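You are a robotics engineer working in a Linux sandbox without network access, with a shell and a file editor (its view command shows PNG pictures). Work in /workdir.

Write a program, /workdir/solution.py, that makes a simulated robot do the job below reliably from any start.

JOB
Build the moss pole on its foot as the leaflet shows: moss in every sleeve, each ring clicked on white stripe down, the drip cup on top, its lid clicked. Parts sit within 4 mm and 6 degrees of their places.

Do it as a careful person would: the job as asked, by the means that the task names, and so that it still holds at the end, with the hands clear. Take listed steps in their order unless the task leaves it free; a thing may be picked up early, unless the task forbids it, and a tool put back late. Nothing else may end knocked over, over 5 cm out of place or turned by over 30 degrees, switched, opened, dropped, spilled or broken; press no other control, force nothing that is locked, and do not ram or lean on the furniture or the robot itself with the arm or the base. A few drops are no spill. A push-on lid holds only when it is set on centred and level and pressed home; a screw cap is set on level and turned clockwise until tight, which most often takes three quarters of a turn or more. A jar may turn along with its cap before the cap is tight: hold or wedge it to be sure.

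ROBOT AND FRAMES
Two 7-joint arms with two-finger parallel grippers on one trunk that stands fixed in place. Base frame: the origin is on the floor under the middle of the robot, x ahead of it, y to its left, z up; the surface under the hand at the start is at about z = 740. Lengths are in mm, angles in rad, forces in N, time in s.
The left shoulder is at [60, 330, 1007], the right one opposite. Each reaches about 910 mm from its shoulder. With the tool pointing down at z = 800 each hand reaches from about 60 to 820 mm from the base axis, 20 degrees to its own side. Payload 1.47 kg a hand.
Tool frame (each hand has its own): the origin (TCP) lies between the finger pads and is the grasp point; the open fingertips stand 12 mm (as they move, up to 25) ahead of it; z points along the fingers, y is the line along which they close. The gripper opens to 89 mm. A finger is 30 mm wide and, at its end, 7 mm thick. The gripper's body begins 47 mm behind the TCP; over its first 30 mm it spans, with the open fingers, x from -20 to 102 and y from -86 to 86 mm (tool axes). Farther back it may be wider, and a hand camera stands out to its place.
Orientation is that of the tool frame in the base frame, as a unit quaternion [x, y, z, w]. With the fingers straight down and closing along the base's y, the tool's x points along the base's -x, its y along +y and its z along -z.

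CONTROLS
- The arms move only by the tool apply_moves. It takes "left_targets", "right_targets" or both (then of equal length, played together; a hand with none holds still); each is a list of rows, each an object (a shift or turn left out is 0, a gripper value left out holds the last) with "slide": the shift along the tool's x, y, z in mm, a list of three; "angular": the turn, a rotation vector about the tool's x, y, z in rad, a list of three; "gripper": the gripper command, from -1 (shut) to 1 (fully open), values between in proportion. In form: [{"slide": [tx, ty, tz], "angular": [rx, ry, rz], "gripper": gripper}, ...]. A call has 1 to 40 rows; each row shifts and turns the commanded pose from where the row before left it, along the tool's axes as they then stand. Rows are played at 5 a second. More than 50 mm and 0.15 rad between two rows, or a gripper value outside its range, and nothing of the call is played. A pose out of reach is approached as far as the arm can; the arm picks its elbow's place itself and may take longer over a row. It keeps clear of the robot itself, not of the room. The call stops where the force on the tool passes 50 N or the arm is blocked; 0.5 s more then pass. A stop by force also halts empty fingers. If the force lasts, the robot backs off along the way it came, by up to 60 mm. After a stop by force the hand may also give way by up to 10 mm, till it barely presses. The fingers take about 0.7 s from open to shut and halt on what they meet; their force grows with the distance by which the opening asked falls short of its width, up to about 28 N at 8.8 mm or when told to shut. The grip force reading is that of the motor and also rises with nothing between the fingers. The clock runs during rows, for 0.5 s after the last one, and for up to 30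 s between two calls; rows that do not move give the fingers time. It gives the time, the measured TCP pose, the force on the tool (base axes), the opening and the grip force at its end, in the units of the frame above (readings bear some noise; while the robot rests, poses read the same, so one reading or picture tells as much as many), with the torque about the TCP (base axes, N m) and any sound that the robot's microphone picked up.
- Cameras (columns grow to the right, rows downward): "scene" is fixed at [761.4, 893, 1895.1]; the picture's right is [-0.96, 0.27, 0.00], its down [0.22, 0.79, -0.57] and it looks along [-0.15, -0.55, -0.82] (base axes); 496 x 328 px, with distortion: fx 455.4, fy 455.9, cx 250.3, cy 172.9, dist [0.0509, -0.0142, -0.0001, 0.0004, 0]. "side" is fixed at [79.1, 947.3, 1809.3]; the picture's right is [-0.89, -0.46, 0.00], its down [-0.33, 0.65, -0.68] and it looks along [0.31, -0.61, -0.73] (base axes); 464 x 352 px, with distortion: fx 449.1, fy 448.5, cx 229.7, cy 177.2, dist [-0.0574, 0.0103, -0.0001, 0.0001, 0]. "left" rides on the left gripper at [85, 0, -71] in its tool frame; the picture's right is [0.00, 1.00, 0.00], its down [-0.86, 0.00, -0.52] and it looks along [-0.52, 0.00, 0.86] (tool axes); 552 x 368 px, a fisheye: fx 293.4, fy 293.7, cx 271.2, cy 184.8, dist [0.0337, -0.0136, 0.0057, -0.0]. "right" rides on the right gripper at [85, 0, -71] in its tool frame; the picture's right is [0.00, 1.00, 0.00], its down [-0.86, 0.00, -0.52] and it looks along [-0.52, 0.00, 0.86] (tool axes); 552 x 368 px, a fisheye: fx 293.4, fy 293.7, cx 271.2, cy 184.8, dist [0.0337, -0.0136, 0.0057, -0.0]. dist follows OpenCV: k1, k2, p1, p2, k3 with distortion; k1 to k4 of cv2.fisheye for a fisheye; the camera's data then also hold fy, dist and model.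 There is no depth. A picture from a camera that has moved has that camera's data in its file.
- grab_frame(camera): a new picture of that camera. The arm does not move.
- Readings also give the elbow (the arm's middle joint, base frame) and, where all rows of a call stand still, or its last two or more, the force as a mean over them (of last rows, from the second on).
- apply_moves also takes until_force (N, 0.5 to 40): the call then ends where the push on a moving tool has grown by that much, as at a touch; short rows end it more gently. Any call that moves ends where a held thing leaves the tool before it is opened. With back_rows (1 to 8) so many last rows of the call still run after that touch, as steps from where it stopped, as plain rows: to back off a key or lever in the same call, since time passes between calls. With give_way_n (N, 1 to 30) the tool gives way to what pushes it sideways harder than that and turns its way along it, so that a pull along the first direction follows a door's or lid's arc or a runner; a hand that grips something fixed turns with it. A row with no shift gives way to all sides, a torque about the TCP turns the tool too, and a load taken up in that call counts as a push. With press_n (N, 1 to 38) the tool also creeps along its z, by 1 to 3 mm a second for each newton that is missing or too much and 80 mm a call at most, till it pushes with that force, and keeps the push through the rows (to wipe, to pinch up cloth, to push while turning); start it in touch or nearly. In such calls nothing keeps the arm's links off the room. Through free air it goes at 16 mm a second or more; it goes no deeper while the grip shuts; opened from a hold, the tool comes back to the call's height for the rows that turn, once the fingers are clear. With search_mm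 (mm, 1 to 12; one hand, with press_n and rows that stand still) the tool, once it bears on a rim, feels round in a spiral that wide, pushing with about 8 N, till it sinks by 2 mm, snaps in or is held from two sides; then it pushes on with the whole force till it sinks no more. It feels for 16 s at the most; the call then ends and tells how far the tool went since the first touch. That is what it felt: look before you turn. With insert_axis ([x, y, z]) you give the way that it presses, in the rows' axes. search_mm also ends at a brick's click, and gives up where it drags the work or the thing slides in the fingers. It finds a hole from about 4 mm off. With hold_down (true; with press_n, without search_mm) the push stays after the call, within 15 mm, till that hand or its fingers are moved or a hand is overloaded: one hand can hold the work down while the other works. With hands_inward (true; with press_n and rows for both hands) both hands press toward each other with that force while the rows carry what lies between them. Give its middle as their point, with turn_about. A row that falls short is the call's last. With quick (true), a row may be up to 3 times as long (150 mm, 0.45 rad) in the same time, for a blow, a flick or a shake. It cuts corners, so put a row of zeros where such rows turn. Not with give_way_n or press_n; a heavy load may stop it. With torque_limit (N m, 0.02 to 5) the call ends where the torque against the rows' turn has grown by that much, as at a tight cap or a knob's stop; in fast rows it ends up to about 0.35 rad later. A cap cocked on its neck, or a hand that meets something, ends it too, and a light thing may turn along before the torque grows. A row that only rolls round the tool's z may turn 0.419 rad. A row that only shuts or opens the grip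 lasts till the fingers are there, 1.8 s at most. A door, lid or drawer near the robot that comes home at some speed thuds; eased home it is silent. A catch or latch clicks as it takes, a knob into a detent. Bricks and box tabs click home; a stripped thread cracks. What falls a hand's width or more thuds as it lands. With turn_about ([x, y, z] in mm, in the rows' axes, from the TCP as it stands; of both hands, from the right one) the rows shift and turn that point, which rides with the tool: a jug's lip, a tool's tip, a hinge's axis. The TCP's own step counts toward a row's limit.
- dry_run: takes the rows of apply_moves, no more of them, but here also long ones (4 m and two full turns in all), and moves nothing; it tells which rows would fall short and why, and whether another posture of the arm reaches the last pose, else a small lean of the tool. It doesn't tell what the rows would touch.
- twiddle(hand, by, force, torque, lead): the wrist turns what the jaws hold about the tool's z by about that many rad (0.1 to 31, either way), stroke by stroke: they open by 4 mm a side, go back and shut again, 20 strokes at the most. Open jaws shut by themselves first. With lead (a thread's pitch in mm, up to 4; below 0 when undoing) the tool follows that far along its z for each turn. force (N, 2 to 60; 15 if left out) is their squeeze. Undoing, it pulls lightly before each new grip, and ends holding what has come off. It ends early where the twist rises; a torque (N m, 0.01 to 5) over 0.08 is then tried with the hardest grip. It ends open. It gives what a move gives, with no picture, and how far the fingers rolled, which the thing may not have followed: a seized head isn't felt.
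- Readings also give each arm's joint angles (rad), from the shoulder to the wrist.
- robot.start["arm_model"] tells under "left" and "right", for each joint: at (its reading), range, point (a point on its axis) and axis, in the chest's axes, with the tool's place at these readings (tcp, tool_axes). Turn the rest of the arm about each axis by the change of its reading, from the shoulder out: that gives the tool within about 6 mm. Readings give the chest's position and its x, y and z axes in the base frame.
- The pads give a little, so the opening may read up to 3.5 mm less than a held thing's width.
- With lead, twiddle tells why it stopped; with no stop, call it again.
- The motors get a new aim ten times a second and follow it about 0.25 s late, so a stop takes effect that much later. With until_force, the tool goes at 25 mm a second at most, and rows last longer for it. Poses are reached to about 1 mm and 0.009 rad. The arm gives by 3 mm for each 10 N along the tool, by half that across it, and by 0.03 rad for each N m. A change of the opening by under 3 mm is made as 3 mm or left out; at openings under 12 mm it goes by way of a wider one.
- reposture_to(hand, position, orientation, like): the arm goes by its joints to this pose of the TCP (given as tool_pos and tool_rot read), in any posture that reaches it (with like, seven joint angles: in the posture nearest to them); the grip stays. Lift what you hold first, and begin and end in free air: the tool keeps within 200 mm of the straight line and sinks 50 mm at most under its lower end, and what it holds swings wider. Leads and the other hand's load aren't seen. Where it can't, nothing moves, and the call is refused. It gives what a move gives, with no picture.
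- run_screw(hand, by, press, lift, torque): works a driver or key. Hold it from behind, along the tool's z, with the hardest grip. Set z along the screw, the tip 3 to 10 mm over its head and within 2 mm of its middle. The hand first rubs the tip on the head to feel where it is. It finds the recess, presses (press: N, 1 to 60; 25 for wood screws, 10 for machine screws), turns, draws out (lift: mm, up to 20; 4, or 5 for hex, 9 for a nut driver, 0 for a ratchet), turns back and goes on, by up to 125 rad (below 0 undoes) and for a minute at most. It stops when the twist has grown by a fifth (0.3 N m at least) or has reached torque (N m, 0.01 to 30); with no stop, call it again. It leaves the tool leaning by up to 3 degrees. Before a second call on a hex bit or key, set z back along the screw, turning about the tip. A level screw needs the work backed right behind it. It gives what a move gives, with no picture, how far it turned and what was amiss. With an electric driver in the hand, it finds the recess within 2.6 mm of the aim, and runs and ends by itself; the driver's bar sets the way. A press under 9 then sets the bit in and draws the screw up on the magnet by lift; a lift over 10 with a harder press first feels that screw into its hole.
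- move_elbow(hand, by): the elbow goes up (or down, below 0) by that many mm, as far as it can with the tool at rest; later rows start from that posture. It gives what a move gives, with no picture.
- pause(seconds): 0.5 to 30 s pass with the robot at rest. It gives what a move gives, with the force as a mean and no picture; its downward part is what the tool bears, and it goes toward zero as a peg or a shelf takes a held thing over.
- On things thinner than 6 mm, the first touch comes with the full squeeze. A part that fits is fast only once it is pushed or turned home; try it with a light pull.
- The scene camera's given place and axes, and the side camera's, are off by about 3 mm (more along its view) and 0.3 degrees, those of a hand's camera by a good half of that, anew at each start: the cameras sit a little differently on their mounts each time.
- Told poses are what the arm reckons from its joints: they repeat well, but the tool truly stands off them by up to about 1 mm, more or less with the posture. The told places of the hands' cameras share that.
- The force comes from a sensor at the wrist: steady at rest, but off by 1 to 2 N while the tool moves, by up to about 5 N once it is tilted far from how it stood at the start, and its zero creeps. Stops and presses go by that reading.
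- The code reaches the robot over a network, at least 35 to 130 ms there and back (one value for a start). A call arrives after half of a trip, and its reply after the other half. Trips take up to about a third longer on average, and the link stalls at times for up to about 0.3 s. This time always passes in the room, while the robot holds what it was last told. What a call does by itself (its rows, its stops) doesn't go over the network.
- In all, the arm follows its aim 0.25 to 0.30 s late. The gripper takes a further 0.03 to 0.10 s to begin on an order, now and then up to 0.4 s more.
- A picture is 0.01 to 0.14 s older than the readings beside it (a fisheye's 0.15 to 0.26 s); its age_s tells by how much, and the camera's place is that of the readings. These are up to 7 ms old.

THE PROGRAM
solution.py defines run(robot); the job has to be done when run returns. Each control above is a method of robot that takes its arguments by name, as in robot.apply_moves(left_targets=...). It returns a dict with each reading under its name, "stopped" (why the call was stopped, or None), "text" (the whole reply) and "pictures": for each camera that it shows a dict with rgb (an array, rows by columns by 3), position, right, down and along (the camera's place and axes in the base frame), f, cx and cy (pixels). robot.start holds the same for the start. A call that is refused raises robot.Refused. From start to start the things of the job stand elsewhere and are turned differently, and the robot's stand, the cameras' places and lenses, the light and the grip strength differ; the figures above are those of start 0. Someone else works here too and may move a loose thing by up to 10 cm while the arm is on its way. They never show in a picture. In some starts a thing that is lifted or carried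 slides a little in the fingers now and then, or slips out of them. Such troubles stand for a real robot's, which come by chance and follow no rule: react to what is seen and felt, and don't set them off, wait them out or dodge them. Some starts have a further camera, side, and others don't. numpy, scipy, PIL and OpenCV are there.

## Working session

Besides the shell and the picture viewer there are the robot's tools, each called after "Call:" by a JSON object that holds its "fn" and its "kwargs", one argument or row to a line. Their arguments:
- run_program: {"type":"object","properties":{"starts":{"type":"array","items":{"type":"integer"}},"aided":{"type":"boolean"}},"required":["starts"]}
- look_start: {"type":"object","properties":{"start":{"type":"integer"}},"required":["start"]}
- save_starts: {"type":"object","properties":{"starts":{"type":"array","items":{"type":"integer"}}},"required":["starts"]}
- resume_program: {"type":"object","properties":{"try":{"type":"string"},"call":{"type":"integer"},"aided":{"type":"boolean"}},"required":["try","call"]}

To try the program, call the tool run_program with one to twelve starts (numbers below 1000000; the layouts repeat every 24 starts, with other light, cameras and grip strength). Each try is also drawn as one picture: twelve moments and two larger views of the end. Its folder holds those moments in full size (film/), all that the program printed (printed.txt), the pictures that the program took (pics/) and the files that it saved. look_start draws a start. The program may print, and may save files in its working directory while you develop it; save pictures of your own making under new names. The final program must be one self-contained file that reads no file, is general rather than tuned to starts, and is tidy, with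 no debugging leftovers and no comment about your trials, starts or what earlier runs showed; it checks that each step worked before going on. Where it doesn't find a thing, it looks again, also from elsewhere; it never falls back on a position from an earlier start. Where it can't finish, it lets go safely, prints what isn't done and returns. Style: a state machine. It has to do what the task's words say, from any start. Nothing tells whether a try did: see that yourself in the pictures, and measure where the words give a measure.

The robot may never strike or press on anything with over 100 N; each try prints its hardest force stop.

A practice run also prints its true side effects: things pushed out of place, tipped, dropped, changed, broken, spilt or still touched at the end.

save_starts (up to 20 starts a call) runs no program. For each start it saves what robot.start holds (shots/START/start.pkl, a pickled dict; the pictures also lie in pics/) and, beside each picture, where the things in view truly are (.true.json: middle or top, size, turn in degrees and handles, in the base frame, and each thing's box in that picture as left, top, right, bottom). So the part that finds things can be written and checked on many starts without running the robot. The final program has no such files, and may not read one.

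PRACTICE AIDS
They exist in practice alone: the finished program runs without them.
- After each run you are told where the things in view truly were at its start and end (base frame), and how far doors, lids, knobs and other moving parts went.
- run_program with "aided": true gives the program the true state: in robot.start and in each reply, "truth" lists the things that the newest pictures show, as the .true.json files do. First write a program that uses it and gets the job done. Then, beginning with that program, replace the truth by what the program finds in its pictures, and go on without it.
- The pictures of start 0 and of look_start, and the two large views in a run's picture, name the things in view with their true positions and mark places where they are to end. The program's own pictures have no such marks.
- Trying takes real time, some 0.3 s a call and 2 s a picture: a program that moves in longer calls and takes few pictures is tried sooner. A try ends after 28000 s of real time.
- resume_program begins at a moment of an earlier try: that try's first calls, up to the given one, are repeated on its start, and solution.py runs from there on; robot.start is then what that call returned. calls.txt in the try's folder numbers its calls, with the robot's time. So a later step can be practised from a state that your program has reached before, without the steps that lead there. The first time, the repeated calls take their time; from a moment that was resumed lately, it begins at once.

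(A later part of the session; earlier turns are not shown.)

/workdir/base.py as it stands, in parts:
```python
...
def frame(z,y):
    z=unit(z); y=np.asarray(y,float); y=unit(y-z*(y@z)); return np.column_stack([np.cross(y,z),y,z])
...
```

View /workdir/v/a.png

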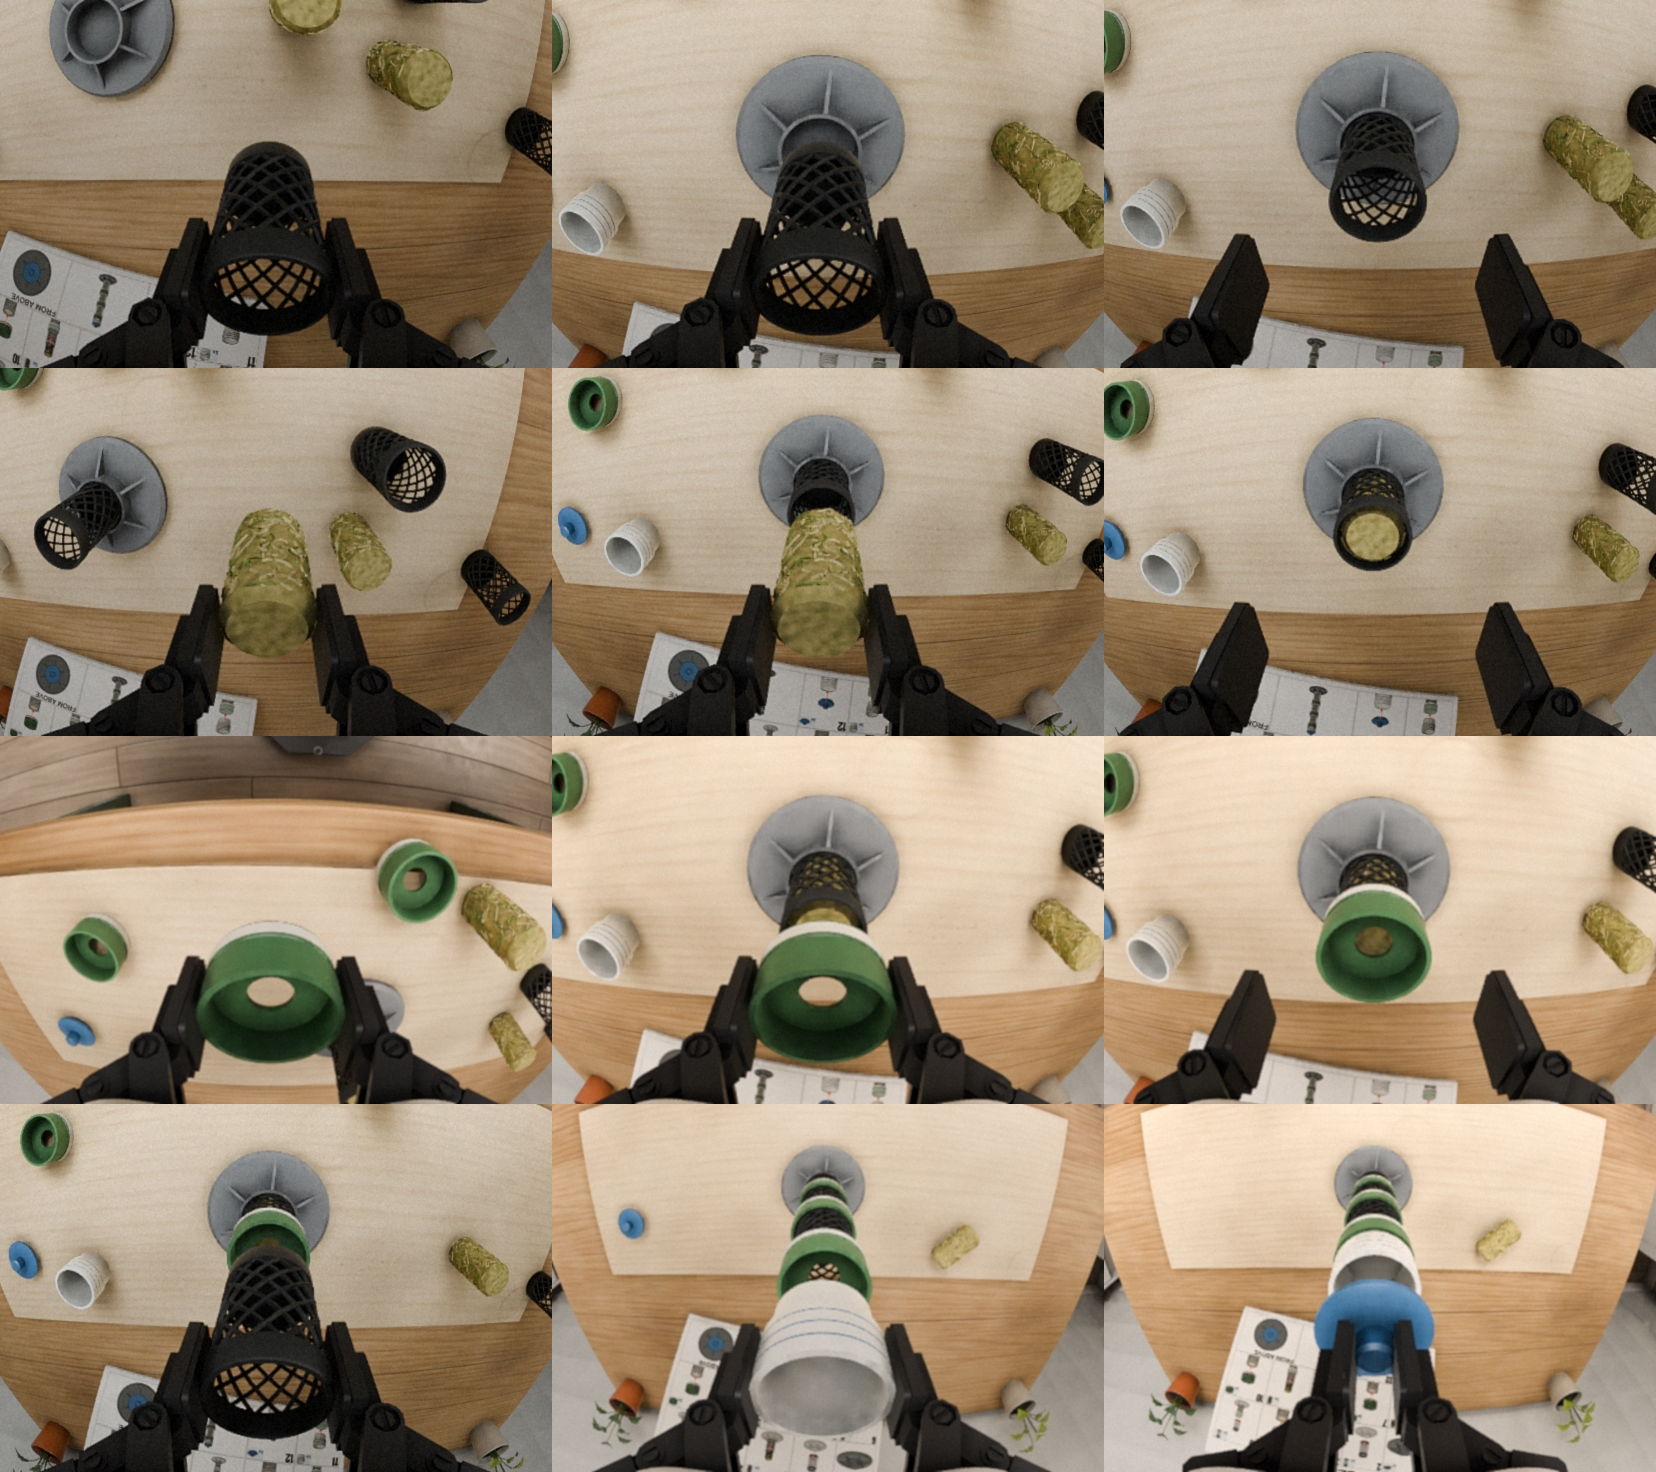

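```bash
cd /workdir; cat > t_ik.py <<'E'
import numpy as np,pickle,re
from scipy.spatial.transform import Rotation as Rot
d=pickle.load(open('shots/1/start.pkl','rb'))
def fk(h,q):
    m=d['arm_model'][h]; R=np.eye(3); t=np.array(d['chest position']); P=[];A=[]
    for i in range(7):
        a=np.array(m['axis'][i]);a/=np.linalg.norm(a);p=np.array(m['point'][i])
        P.append(R@p+t);A.append(R@a)
        Ri=Rot.from_rotvec(a*(q[i]-m['at'][i])).as_matrix()
        t=t+R@(p-Ri@p);R=R@Ri
    return R@np.array(m['tcp'])+t,R@np.array(m['tool_axes']).T,np.array(P),np.array(A)
last={}
D=np.diag([-1.,1,-1])
for l in open('runs/005_start1/printed.txt'):
    m=re.match(r'go (\w+) \[(.*?)\] -> \[(.*?)\].* q (\[.*?\])',l)
    if not m: continue
    h=m[1];p=np.array(m[3].split(),float);q=np.array(eval(m[4]))
    if h in last:
        p0,q0=last[h]; qq=q0.copy(); e0=fk(h,q0)[0]; e1=fk(h,q)[0]
        for s in np.linspace(0,1,40)[1:]:
            for it in range(2):
                t,R,P,A=fk(h,qq); J=np.vstack([np.cross(A,t-P).T/1000,A.T])
                e=np.r_[(e0+(e1-e0)*s-t)/1000,Rot.from_matrix(D@R.T).as_rotvec()]
                qq+=J.T@np.linalg.solve(J@J.T+1e-5*np.eye(6),e)
        if np.linalg.norm(p-p0)>40: print(h,p0.round(),p.round(),'fkerr %.1f'%np.linalg.norm(e1-p),q[:4],'pred',qq[:3].round(2),'elbow err %.0f'%np.linalg.norm(fk(h,qq)[2][3]-fk(h,q)[2][3]))
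    last[h]=(p,q)
E
python t_ik.py | grep left | cut -c1-170 | head -48; python t_ik.py | grep right | awk '{print $NF}' | tr '\n' ' '
```

```text
left [ 399.  300. 1150.] [ 583.   76. 1149.] fkerr 0.5 [ 0.639  0.56  -0.389  0.761] pred [ 0.65  0.56 -0.41] elbow err 1
left [ 583.   76. 1149.] [584.  77. 885.] fkerr 0.4 [ 0.796  0.48  -0.415  1.682] pred [ 0.76  0.48 -0.38] elbow err 4
left [584.  77. 885.] [582.  77. 826.] fkerr 0.9 [ 0.766  0.559 -0.37   1.737] pred [ 0.78  0.56 -0.39] elbow err 2
left [583.  77. 828.] [582.  77. 926.] fkerr 1.5 [ 0.798  0.435 -0.417  1.621] pred [ 0.79  0.43 -0.41] elbow err 1
left [583.  77. 949.] [489. -59. 950.] fkerr 0.5 [ 1.03   0.4   -0.356  1.593] pred [ 1.01  0.4  -0.34] elbow err 2
left [489. -59. 950.] [488. -60. 886.] fkerr 0.8 [ 1.011  0.456 -0.321  1.698] pred [ 1.03  0.46 -0.34] elbow err 2
left [489. -61. 893.] [ 399.  301. 1149.] fkerr 0.5 [ 0.784 -0.51  -0.482  1.925] pred [ 0.78 -0.5  -0.48] elbow err 3
left [ 399.  301. 1149.] [ 485.   98. 1150.] fkerr 0.4 [ 0.88   0.079 -0.405  1.428] pred [ 0.9   0.07 -0.43] elbow err 2
left [ 485.   98. 1150.] [483.  99. 877.] fkerr 1.0 [ 0.918  0.166 -0.429  2.128] pred [ 0.88  0.16 -0.39] elbow err 2
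left [483.  99. 877.] [483.  98. 837.] fkerr 0.4 [ 0.892  0.246 -0.403  2.157] pred [ 0.9   0.24 -0.41] elbow err 1
left [484.  99. 839.] [483.  99. 937.] fkerr 0.4 [ 0.89   0.084 -0.4    2.037] pred [ 0.91  0.08 -0.43] elbow err 2
left [484.  98. 974.] [488. -58. 976.] fkerr 0.5 [ 0.998  0.375 -0.319  1.55 ] pred [ 0.98  0.38 -0.29] elbow err 2
left [488. -59. 931.] [ 399.  301. 1148.] fkerr 0.9 [ 0.81  -0.513 -0.499  1.927] pred [ 0.8  -0.51 -0.49] elbow err 2
left [ 399.  301. 1148.] [ 449.  196. 1150.] fkerr 0.7 [ 0.887 -0.215 -0.471  1.714] pred [ 0.89 -0.22 -0.48] elbow err 1
left [ 449.  196. 1150.] [448. 196. 885.] fkerr 0.8 [ 0.84  -0.096 -0.503  2.391] pred [ 0.87 -0.1  -0.54] elbow err 1
left [448. 196. 885.] [449. 196. 826.] fkerr 0.7 [ 0.833  0.054 -0.499  2.436] pred [ 0.84  0.05 -0.51] elbow err 1
left [448. 196. 828.] [447. 197. 926.] fkerr 0.7 [ 0.813 -0.168 -0.464  2.325] pred [ 0.83 -0.17 -0.48] elbow err 1
left [447. 197. 926.] [448. 196. 983.] fkerr 0.7 [ 0.888 -0.243 -0.513  2.215] pred [ 0.81 -0.23 -0.45] elbow err 6
left [448. 196. 983.] [488. -60. 982.] fkerr 0.4 [ 0.986  0.377 -0.307  1.524] pred [ 1.03  0.38 -0.36] elbow err 4
left [488. -57. 980.] [ 401.  300. 1149.] fkerr 0.7 [ 0.775 -0.496 -0.476  1.92 ] pred [ 0.77 -0.49 -0.47] elbow err 2
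left [ 401.  300. 1149.] [ 343.   43. 1151.] fkerr 0.7 [ 0.929 -0.216 -0.113  1.74 ] pred [ 0.95 -0.22 -0.13] elbow err 1
left [ 343.   43. 1151.] [342.  43. 877.] fkerr 1.2 [ 0.901 -0.098 -0.106  2.428] pred [ 0.93 -0.1  -0.13] elbow err 1
left [343.  44. 838.] [343.  43. 938.] fkerr 0.2 [ 0.883 -0.19  -0.089  2.332] pred [ 0.89 -0.19 -0.1 ] elbow err 1
left [343.  43. 938.] [ 344.   43. 1062.] fkerr 0.8 [ 0.941 -0.26  -0.131  2.035] pred [ 0.88 -0.26 -0.08] elbow err 4
left [ 344.   43. 1062.] [ 488.  -58. 1063.] fkerr 1.2 [ 0.857  0.374 -0.161  1.281] pred [ 0.87  0.37 -0.18] elbow err 1
left [ 489.  -57. 1020.] [ 398.  300. 1150.] fkerr 0.3 [ 0.682 -0.485 -0.414  1.925] pred [ 0.67 -0.48 -0.4 ] elbow err 3
left [ 398.  300. 1150.] [ 572.  357. 1149.] fkerr 0.9 [ 2.147 -0.394 -1.862  1.283] pred [ 0.54  0.22 -0.72] elbow err 103
left [ 572.  357. 1149.] [572. 355. 885.] fkerr 0.9 [ 1.998 -0.609 -1.878  1.957] pred [ 2.06 -0.5  -1.99] elbow err 30
left [572. 355. 885.] [572. 356. 827.] fkerr 0.5 [ 2.075 -0.679 -2.002  2.005] pred [ 2.07 -0.69 -2.  ] elbow err 2
left [572. 356. 827.] [571. 355. 927.] fkerr 0.2 [ 1.939 -0.548 -1.799  1.915] pred [ 1.94 -0.55 -1.8 ] elbow err 2
left [571. 355. 927.] [ 573.  356. 1071.] fkerr 0.7 [ 1.953 -0.45  -1.698  1.573] pred [ 1.95 -0.45 -1.69] elbow err 1
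left [ 573.  356. 1071.] [ 489.  -54. 1071.] fkerr 0.5 [ 3.06  -0.841 -1.623  1.211] pred [ 3.13 -0.61 -1.98] elbow err 54
left [ 489.  -57. 1066.] [ 400.  301. 1150.] fkerr 0.4 [ 1.824 -1.073 -0.763  1.831] pred [ 1.83 -1.08 -0.76] elbow err 2
left [ 400.  301. 1150.] [ 526.  178. 1150.] fkerr 0.7 [ 2.416 -0.813 -1.26   1.33 ] pred [ 2.41 -0.82 -1.25] elbow err 2
left [ 526.  178. 1150.] [527. 176. 877.] fkerr 1.3 [ 2.22  -1.152 -1.497  2.   ] pred [ 2.22 -1.15 -1.5 ] elbow err 1
left [527. 177. 839.] [526. 178. 937.] fkerr 0.5 [ 2.211 -1.091 -1.395  1.922] pred [ 2.21 -1.09 -1.39] elbow err 1
left [526. 178. 937.] [ 526.  177. 1151.] fkerr 0.2 [ 2.405 -0.812 -1.253  1.342] pred [ 2.41 -0.81 -1.26] elbow err 0
left [ 526.  177. 1151.] [ 496.   -5. 1151.] fkerr 0.6 [ 3.061 -0.764 -1.576  1.004] pred [ 3.06 -0.78 -1.56] elbow err 2
left [ 495.  -12. 1142.] [ 401.  301. 1150.] fkerr 1.0 [ 1.838 -1.084 -0.757  1.833] pred [ 1.84 -1.08 -0.76] elbow err 1
3 2 1 3 3 6 3 3 2 0 1 5 3 2 2 2 2 4 1 2 0 20 14 1 1 1 1 7 68 63 1 0 3 2 0 
```

```bash
mkdir -p /workdir/src; cd /workdir; cat > src/a_geom.py <<'E'
# --------------------------------------------------------------------------------------------
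# Geometry
# --------------------------------------------------------------------------------------------

UP = np.array([0.0, 0.0, 1.0])


def unit(v):
    v = np.asarray(v, float)
    return v / np.maximum(np.linalg.norm(v, axis=-1, keepdims=True), 1e-12)


def turn(axis, angle):
    """The rotation matrix for a turn about a unit axis."""
    return Rotation.from_rotvec(np.asarray(axis, float) * angle).as_matrix()


def turn_onto(a, b):
    """The smallest rotation that takes the direction a to the direction b."""
    normal = np.cross(a, b)
    if np.linalg.norm(normal) < 1e-9:
        normal = across(a)[0]
    return turn(unit(normal), angle_between(a, b))


def angle_between(a, b):
    return float(np.arctan2(np.linalg.norm(np.cross(a, b)), np.dot(a, b)))


def across(axis):
    """Two unit vectors square to an axis and to each other."""
    first = unit(np.cross(axis, [0.0, 1.0, 0.0] if abs(axis[1]) < 0.9 else [1.0, 0.0, 0.0]))
    return first, np.cross(axis, first)


def pose(position, axes=np.eye(3)):
    """A 4 x 4 pose."""
    result = np.eye(4)
    result[:3, :3], result[:3, 3] = axes, position
    return result


def shifted(tool, shift):
    return pose(tool[:3, 3] + shift, tool[:3, :3])


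def placed(frame, points):
    """Points given in a frame, as seen from outside it."""
    return points @ frame[:3, :3].T + frame[:3, 3]


def pointing_down(yaw=0.0, pitch=0.0):
    """Tool axes with the fingers down; the camera looks along the yaw, farther with more pitch."""
    return turn(UP, yaw) @ turn([0, -1, 0], pitch) @ np.diag([-1.0, 1.0, -1.0])
E
cat > src/b_arm.py <<'E'
class Arm:
    """Kinematics of one arm. Its methods work on stacks of postures and poses."""

    def __init__(self, start, hand):
        model = start["arm_model"][hand]
        chest = pose(start["chest position"], np.array(start["chest axes"]).T)
        self.at = np.array(model["at"])
        self.low, self.high = np.array(model["range"]).T
        self.points = placed(chest, np.array(model["point"]))
        self.axes = unit(np.array(model["axis"]) @ chest[:3, :3].T)
        self.tool = chest @ pose(model["tcp"], np.array(model["tool_axes"]).T)
        self.shoulder = self.points[1]
        self.outward = np.sign(self.shoulder[1])

    def links(self, q):
        """For each link, the rigid motion away from the model's reference posture."""
        change = (q - self.at)[:, :, None, None]
        skew = np.cross(np.eye(3)[None], self.axes[:, None, :])
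        turns = np.eye(3) + np.sin(change) * skew + (1 - np.cos(change)) * (skew @ skew)
        moves = np.tile(np.eye(4), (len(q), 7, 1, 1))
        moves[:, :, :3, :3] = turns
        moves[:, :, :3, 3] = self.points - np.einsum("kjab,jb->kja", turns, self.points)
        for joint in range(1, 7):
            moves[:, joint] = moves[:, joint - 1] @ moves[:, joint]
        return moves

    def tools(self, q):
        return self.links(q)[:, 6] @ self.tool

    def step_towards(self, q, goals, elbow_out=None):
        """One damped Newton step; returns the change of the joints and what was amiss (mm)."""
        moves = self.links(q)
        tools = moves[:, 6] @ self.tool
        axes = np.einsum("kjab,jb->kja", moves[:, :, :3, :3], self.axes)
        points = np.einsum("kjab,jb->kja", moves[:, :, :3, :3], self.points) + moves[:, :, :3, 3]
        twist = Rotation.from_matrix(goals[:, :3, :3] @ tools[:, :3, :3].transpose(0, 2, 1))
        error = [goals[:, :3, 3] - tools[:, :3, 3], LEVER * twist.as_rotvec()]
        slope = [np.cross(axes, tools[:, None, :3, 3] - points), LEVER * axes]
        if elbow_out is not None:
            side = self.outward * unit(np.cross(UP, goals[:, :3, 3] - self.shoulder))
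            error.append((elbow_out - np.sum((points[:, 3] - self.shoulder) * side, 1))[:, None])
            swing = np.cross(axes, points[:, None, 3] - points) @ side[:, :, None]
            swing[:, 3:] = 0
            slope.append(swing)
        error, slope = np.concatenate(error, 1), np.concatenate(slope, 2)
        amiss = np.linalg.norm(error, axis=1)
        damping = (10 + 0.1 * amiss ** 2)[:, None, None] * np.eye(7)
        change = np.linalg.solve(slope @ slope.transpose(0, 2, 1) + damping, slope @ error[:, :, None])
        return change[:, :, 0], amiss

    def follow(self, q, goals, steps=4):
        """Where the joints go when the tool slides to the goals, and whether it gets there."""
        for _ in range(steps):
            q = q + self.step_towards(q, goals)[0]
        return q, (self.step_towards(q, goals)[1] < 2.0) & self.within_range(q)

    def solve(self, goals, elbow_out):
        """Elbow-up postures for the goals, with the elbow so many mm outward of its plane."""
        reach = goals[:, :3, 3] - self.shoulder
        q = np.tile([0.0, 0.2, 0.0, 1.8, 0.0, 1.2, 0.0], (len(goals), 1))
        q[:, 0] = np.arctan2(reach[:, 1], reach[:, 0]) * self.axes[0, 2]
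        tools = self.tools(q)
        facing = np.einsum("kab,ka->kb", tools[:, :3, :3], goals[:, :3, 1])
        roll = np.sign(self.axes[6] @ self.tool[:3, 2])
        q[:, 6] = roll * np.arctan2(-facing[:, 0], facing[:, 1])
        for _ in range(22):
            change, amiss = self.step_towards(q, goals, elbow_out)
            q = q + change
        q[:, [0, 2, 4, 6]] = (q[:, [0, 2, 4, 6]] + np.pi) % (2 * np.pi) - np.pi
        return q, (amiss < 2.0) & self.within_range(q)

    def within_range(self, q):
        inside = np.all((q > self.low + 0.12) & (q < self.high - 0.12), axis=1)
        return inside & (q[:, 3] > 0.65)
E
cat > hdr.py <<'E'
import numpy as np, cv2, pickle
from scipy.spatial.transform import Rotation
LEVER=250.0
E
cat hdr.py src/a_geom.py src/b_arm.py > lib0.py; python - <<'E'
from lib0 import *
import time
d=pickle.load(open('shots/19/start.pkl','rb'))
for h in ('left','right'):
    a=Arm(d,h); s=a.outward
    print(h,a.axes[0],a.tools(np.array([d[h+'_joint angles']]))[0].round(2).tolist())
    G=np.array([pose([x,y*s,z],pointing_down(yaw)) for x,y,z,yaw in [(400,300,1100,0),(220,400,780,0),(220,400,780,1.5),(220,400,780,-1.5),(488,-59,1100,0),(488,-59,1100,s*1.5),(488,-59,1100,-s*1.5),(600,400,800,3),(400,330,800,0)]])
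    for e in (0,120):
        t=time.time();q,ok=a.solve(G,np.full(len(G),e));print(e,ok,time.time()-t);print(q.round(2))
E
```

```text
left [ 0.  0. -1.] [[-1.0, -0.0, 0.0, 381.75], [-0.0, 1.0, 0.0, 261.85], [-0.0, 0.0, -1.0, 1086.18], [0.0, 0.0, 0.0, 1.0]]
0 [False False False False  True  True  True  True False] 0.007091999053955078
[[ 0.09 -0.46  0.    2.09  0.    1.5  -3.05]
 [-0.41 -0.8  -0.    3.28 -0.    0.66  2.73]
 [-0.41 -0.8   0.    3.28  0.    0.66 -2.05]
 [-0.41 -0.8   0.    3.28  0.    0.66  1.23]
 [ 0.74  0.4  -0.    1.13  0.    1.61 -2.4 ]
 [ 0.74  0.4   0.    1.13  0.    1.61 -0.9 ]
 [ 0.74  0.4  -0.    1.13  0.    1.61  2.38]
 [-0.13  0.47  0.    1.93 -0.    0.75 -0.27]
 [-0.   -0.09  0.    2.71  0.    0.53  3.14]]
120 [ True False False False  True  True  True  True  True] 0.005536794662475586
[[ 0.97 -0.6  -0.61  2.08 -0.33  1.57 -2.7 ]
 [-0.   -0.91 -0.84  3.22 -0.9   0.86 -3.06]
 [-0.   -0.91 -0.84  3.22 -0.89  0.86 -1.56]
 [-0.   -0.91 -0.84  3.22 -0.89  0.86  1.72]
 [ 0.05  1.08  1.9   1.05 -1.26  2.07 -1.88]
 [ 0.05  1.08  1.9   1.05 -1.26  2.07 -0.38]
 [ 0.05  1.08  1.9   1.05 -1.26  2.07  2.9 ]
 [-0.91  0.69  0.89  1.89 -0.68  0.9   0.17]
 [-1.82  0.42  1.73  2.67 -0.7   0.67 -2.63]]
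right [0. 0. 1.] [[-1.0, -0.0, 0.0, 384.63], [-0.0, 1.0, -0.0, -73.24], [-0.0, -0.0, -1.0, 1090.09], [0.0, 0.0, 0.0, 1.0]]
0 [False False False False  True  True  True  True False] 0.00574183464050293
[[ 0.09 -0.45 -0.    2.09  0.    1.5  -3.05]
 [-0.41 -0.8   0.    3.28  0.    0.66  2.73]
 [-0.41 -0.8   0.    3.28  0.    0.66  1.23]
 [-0.41 -0.8  -0.    3.28 -0.    0.66 -2.05]
 [ 0.74  0.4  -0.    1.13  0.    1.61 -2.4 ]
 [ 0.74  0.4   0.    1.13  0.    1.61 -0.9 ]
 [ 0.74  0.4   0.    1.13  0.    1.61  2.38]
 [-0.13  0.47  0.    1.93  0.    0.75  0.01]
 [ 0.   -0.09 -0.    2.71  0.    0.53 -3.14]]
120 [ True False False False  True  True  True  True  True] 0.0054111480712890625
[[ 0.97 -0.6  -0.62  2.08 -0.33  1.57 -2.7 ]
 [-0.   -0.91 -0.84  3.22 -0.9   0.86 -3.06]
 [-0.   -0.91 -0.84  3.22 -0.9   0.86  1.72]
 [-0.   -0.91 -0.84  3.22 -0.9   0.86 -1.56]
 [ 0.05  1.07  1.89  1.05 -1.25  2.07 -1.88]
 [ 0.05  1.08  1.9   1.05 -1.26  2.07 -0.38]
 [ 0.05  1.07  1.88  1.05 -1.24  2.06  2.9 ]
 [-0.91  0.69  0.89  1.89 -0.68  0.9   0.46]
 [-1.82  0.42  1.73  2.67 -0.7   0.67 -2.63]]
```

```bash
cd /workdir; python - <<'E'
s=open('src/b_arm.py').read()
a=s.index('    def solve('); b=s.index('    def within_range')
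s=s[:a]+'''    def solve(self, goals, elbow_out, wrist_over):
        """Elbow-up postures for the goals, with the elbow so many mm outward of its plane.

        With wrist_over the forearm is rolled half round, which reaches nearer to the shoulder.
        """
        reach = goals[:, :3, 3] - self.shoulder
        q = np.tile([0.0, -0.3, 0.0, 2.0, 0.0, 1.2, 0.0], (len(goals), 1))
        q[:, 1] = np.where(np.linalg.norm(reach, axis=1) > 520, 0.4, -0.4)
        q[:, 0] = np.arctan2(reach[:, 1], reach[:, 0]) * self.axes[0, 2]
        q[wrist_over, 4:6] = np.pi, -1.2
        facing = np.einsum("kab,ka->kb", self.tools(q)[:, :3, :3], goals[:, :3, 1])
        roll = np.sign(self.axes[6] @ self.tool[:3, 2])
        q[:, 6] = roll * np.arctan2(-facing[:, 0], facing[:, 1])
        for _ in range(22):
            change, amiss = self.step_towards(q, goals, elbow_out)
            q = q + change
        q[:, [0, 2, 4, 6]] = (q[:, [0, 2, 4, 6]] + np.pi) % (2 * np.pi) - np.pi
        return q, (amiss < 2.0) & self.within_range(q)

'''+s[b:]
open('src/b_arm.py','w').write(s)
E
cat hdr.py src/a_geom.py src/b_arm.py > lib0.py; python - <<'E'
from lib0 import *
d=pickle.load(open('shots/14/start.pkl','rb'))
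a=Arm(d,'right')
ax=turn([0,-1,0],np.radians(17))
G=np.array([pose(np.array([213,-386,765])+ax@UP*z,ax@pointing_down(yaw)) for z in (10,70) for yaw in (3.14,2,-2)])
for e in (0,100,200):
  for f in (0,1):
    q,ok=a.solve(G,np.full(len(G),e),np.full(len(G),bool(f)));print(e,f,ok);print(q.round(2)[[0,3]])
E
cat > exp.py <<'E'
class X:
    def __init__(s,robot):
        s.r=robot; s.last=robot.start; s.arm={h:Arm(robot.start,h) for h in('left','right')}
    def T(s,h): return pose(s.last[h+'_tool_pos'],Rotation.from_quat(s.last[h+'_tool_rot']).as_matrix())
    def rep(s,h,T,e=60,flip=False):
        q,ok=s.arm[h].solve(T[None],np.array([e]),np.array([flip])); t0=s.last['clock']; q0=np.array(s.last[h+'_joint angles'])
        try:
            s.last=s.r.reposture_to(hand=h,position=T[:3,3].tolist(),orientation=Rotation.from_matrix(T[:3,:3]).as_quat().tolist(),like=q[0].tolist())
        except s.r.Refused as ex:
            print('REFUSED',h,T[:3,3].round(),ok,q.round(2),ex); return False
        print('rep',h,T[:3,3].round(),ok,'dt %.1f'%(s.last['clock']-t0),'dq %.2f'%np.abs(q[0]-q0).max(),'err',(s.T(h)[:3,3]-T[:3,3]).round(1),'like',q[0].round(2),'dev',(np.array(s.last[h+'_joint angles'])-q[0]).round(2),s.last['stopped'],s.extra())
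        return True
    def extra(s): return [l for l in s.last['text'].split('\n') if not l.startswith(('left','right','chest','clock','truth'))]
    def sl(s,h,v,n=None,**k):
        v=np.array(v,float); n=n or int(np.ceil(np.linalg.norm(v)/25)); t0=s.last['clock']; T0=s.T(h)
        s.last=s.r.apply_moves(**{h+'_targets':[{'slide':(v/n).tolist()}]*n},**k)
        print('sl',h,v,'dt %.1f'%(s.last['clock']-t0),'got',(T0[:3,:3].T@(s.T(h)[:3,3]-T0[:3,3])).round(1),s.last['stopped'],s.extra())
    def grip(s,h,w):
        t0=s.last['clock']
        s.last=s.r.apply_moves(**{h+'_targets':[{'gripper':max(-1,min(1,w/44.5-1))}]})
        print('grip',h,w,s.last[h+'_grip_width'],s.last[h+'_grip_force'],'dt %.1f'%(s.last['clock']-t0))
    def snap(s,c,name):
        r=s.r.grab_frame(camera=c); p=dict(r['pictures'][c]); p['truth']=r.get('truth'); p['read']={k:v for k,v in s.last.items() if k not in('pictures','truth')}
        pickle.dump(p,open(name+'.pkl','wb')); return p
def tip(w): return 12+np.sqrt(55**2-(35.465-(89-w)/2)**2)-42.04
E
cat lib0.py exp.py > solution.py; cat >> solution.py <<'E'
def run(robot):
    x=X(robot); D=pointing_down
    x.rep('right',pose([350,-380,1130],D(0,-0.26))); x.snap('right','sv0')
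    x.rep('left',pose([350,330,1130],D(0,-0.26))); x.snap('left','sv1')
    x.rep('left',pose([350,60,1130],D(0,-0.26))); x.snap('left','sv2')
    x.rep('left',pose([377,424,830],D(0))); x.snap('left','ly0')
    x.rep('left',pose([377,424,830],D(1.57))); x.snap('left','ly1')
    x.rep('left',pose([377,424,830],D(1.57,0.5))); x.snap('left','ly2')
    x.rep('left',pose([377,424,900],D(0)))
    x.rep('left',pose([377,424,900],D(-1.57,0.3))); x.snap('left','ly3')
    x.rep('left',pose([377,424,830],D(-1.57,0.5))); x.snap('left','ly4')
    x.rep('left',pose([350,300,980],D(0)))
    x.rep('left',pose([323,193,890],D(0))); x.snap('left','sl0')
    x.sl('left',[0,0,63]); x.grip('left',0); x.sl('left',[0,0,-120])
    x.rep('left',pose([400,120,1000],D(-1.57,1.57)),e=100)
    x.rep('right',pose([400,-100,1020],D(1.57,1.0)),e=100); x.snap('right','sl1')
    x.rep('right',pose([400,-330,1100],D(0)))
    x.rep('left',pose([420,100,1000],D(0)))
    x.rep('right',pose([420,-100,1010],D(1.57,1.0)),e=100); x.snap('right','sl2')
    x.snap('scene','arm0');x.snap('side','arm1')
    x.rep('left',pose([420,100,1000],D(1.57))); x.snap('right','sl3')
    x.rep('left',pose([323,193,890],D(0))); x.sl('left',[0,0,62]); x.grip('left',89); x.sl('left',[0,0,-120])
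    x.rep('left',pose([420,100,1000],D(1.57))); x.snap('right','gr0')
    x.rep('left',pose([400,330,1100],D(0)))
    x.rep('right',pose([400,-330,1100],D(0)))
    ax=turn([0,-1,0],np.radians(17)); c=np.array([213,-386,762])
    x.rep('right',pose([300,-386,950],D(3.14)),e=100)
    if x.rep('right',pose(c+ax@UP*70,ax@D(3.14)),e=200,flip=True):
        x.snap('right','tr0'); x.snap('scene','arm2');x.snap('side','arm3')
        print(robot.dry_run(right_targets=[{'slide':[0,0,20]}]*3)['text'][:600])
    if x.rep('right',pose(c+UP*70,D(3.14)),e=100,flip=True):
        x.snap('right','tr1')
        print(robot.dry_run(right_targets=[{'slide':[0,0,20]}]*3)['text'][:600])
    x.rep('right',pose([330,-386,980],D(3.14)),e=100)
    if x.rep('right',pose(c+UP*70,D(3.14,0.4)),e=100):
        x.snap('right','tr2')
        print(robot.dry_run(right_targets=[{'slide':[0,0,20]}]*3)['text'][:600])
    x.rep('right',pose([400,-330,1000],D(0)))
    for name,(px,py),zg in (('cup',(308,-463),793),('lid',(398,-373),790),('ring',(493,-233),776)):
        x.rep('right',pose([px,py,zg+60],D(0))); x.snap('right',name+'0')
        x.sl('right',[0,0,60]); x.grip('right',0); x.sl('right',[0,0,-120])
        x.rep('right',pose([420,-60,1000],D(0)))
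        x.rep('left',pose([420,80,985],D(-1.57,1.3)),e=100); x.snap('left',name+'1')
        x.rep('left',pose([420,130,985],D(-1.57,1.3)),e=100)
        x.rep('right',pose([420,-60,1000],D(1.57,1.3)),e=100); x.snap('left',name+'2')
        x.rep('right',pose([px,py,zg+100],D(0))); x.sl('right',[0,0,99]); x.grip('right',89); x.sl('right',[0,0,-120])
E
```

```text
0 0 [False False False False False False]
[[-0.18 -1.38  1.38  3.55  1.65  1.13 -0.66]
 [-1.71 -2.96  3.13  3.35 -1.32  2.85  0.12]]
0 1 [False False False False False False]
[[-0.7  -0.35 -0.36  3.09 -2.59 -0.26  1.56]
 [-0.49 -0.7  -0.25  3.02 -3.08 -0.57  2.4 ]]
100 0 [False False False False False False]
[[-0.24 -1.64 -1.97  3.39 -1.93  1.49 -0.01]
 [-0.18 -2.47 -1.24  3.34 -1.07  2.15  0.06]]
100 1 [False False False False False False]
[[ 0.37 -0.59 -0.45  3.16  2.32 -0.32 -2.43]
 [ 0.05 -0.84 -0.4   3.05  2.77 -0.63 -3.13]]
200 0 [False False False False False False]
[[ 0.12 -1.94 -1.88  3.3  -1.89  1.8   0.26]
 [ 0.57 -3.   -1.49  3.23 -1.5   2.79  0.61]]
200 1 [False False False False False False]
[[ 0.8  -0.88 -0.8   3.26  1.87 -0.65 -1.92]
 [ 0.5  -1.06 -0.53  3.12  2.43 -0.82 -2.54]]
```

Call:
{"fn": "run_program", "kwargs": {
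  "starts": [14],
  "aided": true
}}

```text
start 14: the program ran to its end; ended at 183 s after 97 calls; force stops 0; side effects: none; picture: runs/006_start14/film.png
truly, at the start (base frame, mm): cast pole foot middle [323.0, -69.0, 763.0], turned 32.0 degrees; black mesh sleeve middle [377.0, 424.0, 764.0], turned -179.0 degrees; pressed moss core middle [279.0, 315.0, 788.0], turned -44.0 degrees; black mesh sleeve middle [224.0, 235.0, 791.0], turned -157.0 degrees; pressed moss core middle [508.0, 152.0, 788.0], turned 38.0 degrees; black mesh sleeve middle [323.0, 193.0, 791.0], turned -120.0 degrees; pressed moss core middle [226.0, 121.0, 788.0], turned -84.0 degrees; white drip cup middle [308.0, -463.0, 774.0], turned -179.0 degrees; green joining ring middle [249.0, -208.0, 763.0], turned 140.0 degrees; green joining ring middle [493.0, -233.0, 763.0], turned 179.0 degrees; green joining ring middle [213.0, -386.0, 762.0], turned -50.0 degrees; blue drip lid middle [398.0, -373.0, 762.0], turned -68.0 degrees; moss pole kit board middle [380.0, -60.0, 744.0], turned -90.0 degrees; moss pole leaflet middle [689.0, -263.0, 873.0], turned -87.0 degrees
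truly, at the end (base frame, mm): cast pole foot middle [323.0, -69.0, 763.0], turned 32.0 degrees; black mesh sleeve middle [377.0, 424.0, 764.0], turned -179.0 degrees; pressed moss core middle [279.0, 315.0, 788.0], turned -44.0 degrees; black mesh sleeve middle [224.0, 235.0, 791.0], turned -157.0 degrees; pressed moss core middle [508.0, 152.0, 788.0], turned 38.0 degrees; black mesh sleeve middle [281.0, 149.0, 791.0], turned -121.0 degrees; pressed moss core middle [226.0, 121.0, 788.0], turned -84.0 degrees; white drip cup middle [308.0, -464.0, 774.0], turned -179.0 degrees; green joining ring middle [249.0, -208.0, 763.0], turned 140.0 degrees; green joining ring middle [493.0, -234.0, 763.0], turned 179.0 degrees; green joining ring middle [213.0, -386.0, 762.0], turned -50.0 degrees; blue drip lid middle [398.0, -374.0, 762.0], turned -68.0 degrees; moss pole leaflet middle [689.0, -263.0, 873.0], turned -87.0 degrees; moss pole kit board middle [380.0, -60.0, 744.0], turned -90.0 degrees
0.01  0.    0.02] None []
sl right [ 0.  0. 60.] dt 1.3 got [-0.1  0.5 59.2] None []
grip right 0 17.7 28.2 dt 1.5
sl right [   0.    0. -120.] dt 1.6 got [ 1.000e-01 -5.000e-01 -1.191e+02] None []
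rep right [ 420.  -60. 1000.] [ True] dt 2.0 dq 1.12 err [-0.4  0.5  0.3] like [ 1.89 -0.23 -1.16  2.04 -0.23  1.21 -2.31] dev [-0.06  0.03  0.04 -0.    0.03 -0.   -0.02] None []
rep left [420.  80. 985.] [ True] dt 1.0 dq 0.17 err [0.1 0.  0.4] like [ 1.4  -0.38 -1.22  2.53  1.26  0.98  0.83] dev [-0.04  0.04  0.02 -0.01  0.02  0.04 -0.01] None []
rep left [420. 130. 985.] [ True] dt 1.1 dq 0.15 err [-0.1  0.6  0. ] like [ 1.24 -0.39 -1.23  2.53  1.13  1.09  0.85] dev [-0.03  0.03  0.02 -0.    0.02  0.02 -0.01] None []
REFUSED right [ 420.  -60. 1000.] [ True] [[ 1.41 -0.4  -1.16  2.51  1.29  0.93  0.88]] it found no way there; nothing moved
rep right [ 398. -373.  890.] [False] dt 2.6 dq 1.40 err [-0.4  0.   0.3] like [ 0.43 -0.39 -0.55  2.61 -0.26  0.89 -3.06] dev [ 0. -0. -0.  0. -0.  0.  0.] None []
sl right [ 0.  0. 99.] dt 1.4 got [-0.6  0.1 99.4] None []
grip right 89 88.8 0.0 dt 1.2
sl right [   0.    0. -120.] dt 1.7 got [   0.2   -0.4 -120.4] None []
rep right [ 493. -233.  836.] [ True] dt 2.4 dq 1.54 err [0.3 0.  0.3] like [ 2.3  -0.24 -2.07  2.31 -0.32  0.74 -2.69] dev [-0.09 -0.05  0.09 -0.01 -0.08  0.02  0.06] None []
sl right [ 0.  0. 60.] dt 1.3 got [-0.1  0.3 61.1] None []
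grip right 0 55.9 27.4 dt 1.8
sl right [   0.    0. -120.] dt 1.6 got [   0.5    0.2 -120.3] None []
rep right [ 420.  -60. 1000.] [ True] dt 1.5 dq 0.47 err [ 0.   0.4 -0.1] like [ 1.89 -0.23 -1.16  2.04 -0.23  1.21 -2.31] dev [-0.05  0.02  0.04  0.    0.02 -0.01 -0.02] None []
rep left [420.  80. 985.] [ True] dt 1.0 dq 0.19 err [0.6 0.6 0.2] like [ 1.4  -0.38 -1.22  2.53  1.26  0.98  0.83] dev [-0.04  0.04  0.02 -0.01  0.02  0.04 -0.01] None []
rep left [420. 130. 985.] [ True] dt 1.1 dq 0.15 err [-0.4  0.5  0.3] like [ 1.24 -0.39 -1.23  2.53  1.13  1.09  0.85] dev [-0.03  0.02  0.02  0.    0.02  0.02 -0.01] None []
REFUSED right [ 420.  -60. 1000.] [ True] [[ 1.41 -0.4  -1.16  2.51  1.29  0.93  0.88]] it found no way there; nothing moved
rep right [ 493. -233.  876.] [ True] dt 1.7 dq 0.62 err [-0.2  0.1  0. ] like [ 1.98 -0.22 -1.73  2.27 -0.28  0.86 -2.71] dev [-0.02 -0.05  0.03 -0.01 -0.07  0.02  0.05] None []
sl right [ 0.  0. 99.] dt 1.6 got [ 0.2  0.1 99.6] None []
grip right 89 88.8 0.1 dt 1.2
sl right [   0.    0. -120.] dt 1.6 got [  -0.4   -0.3 -120.5] None []
```

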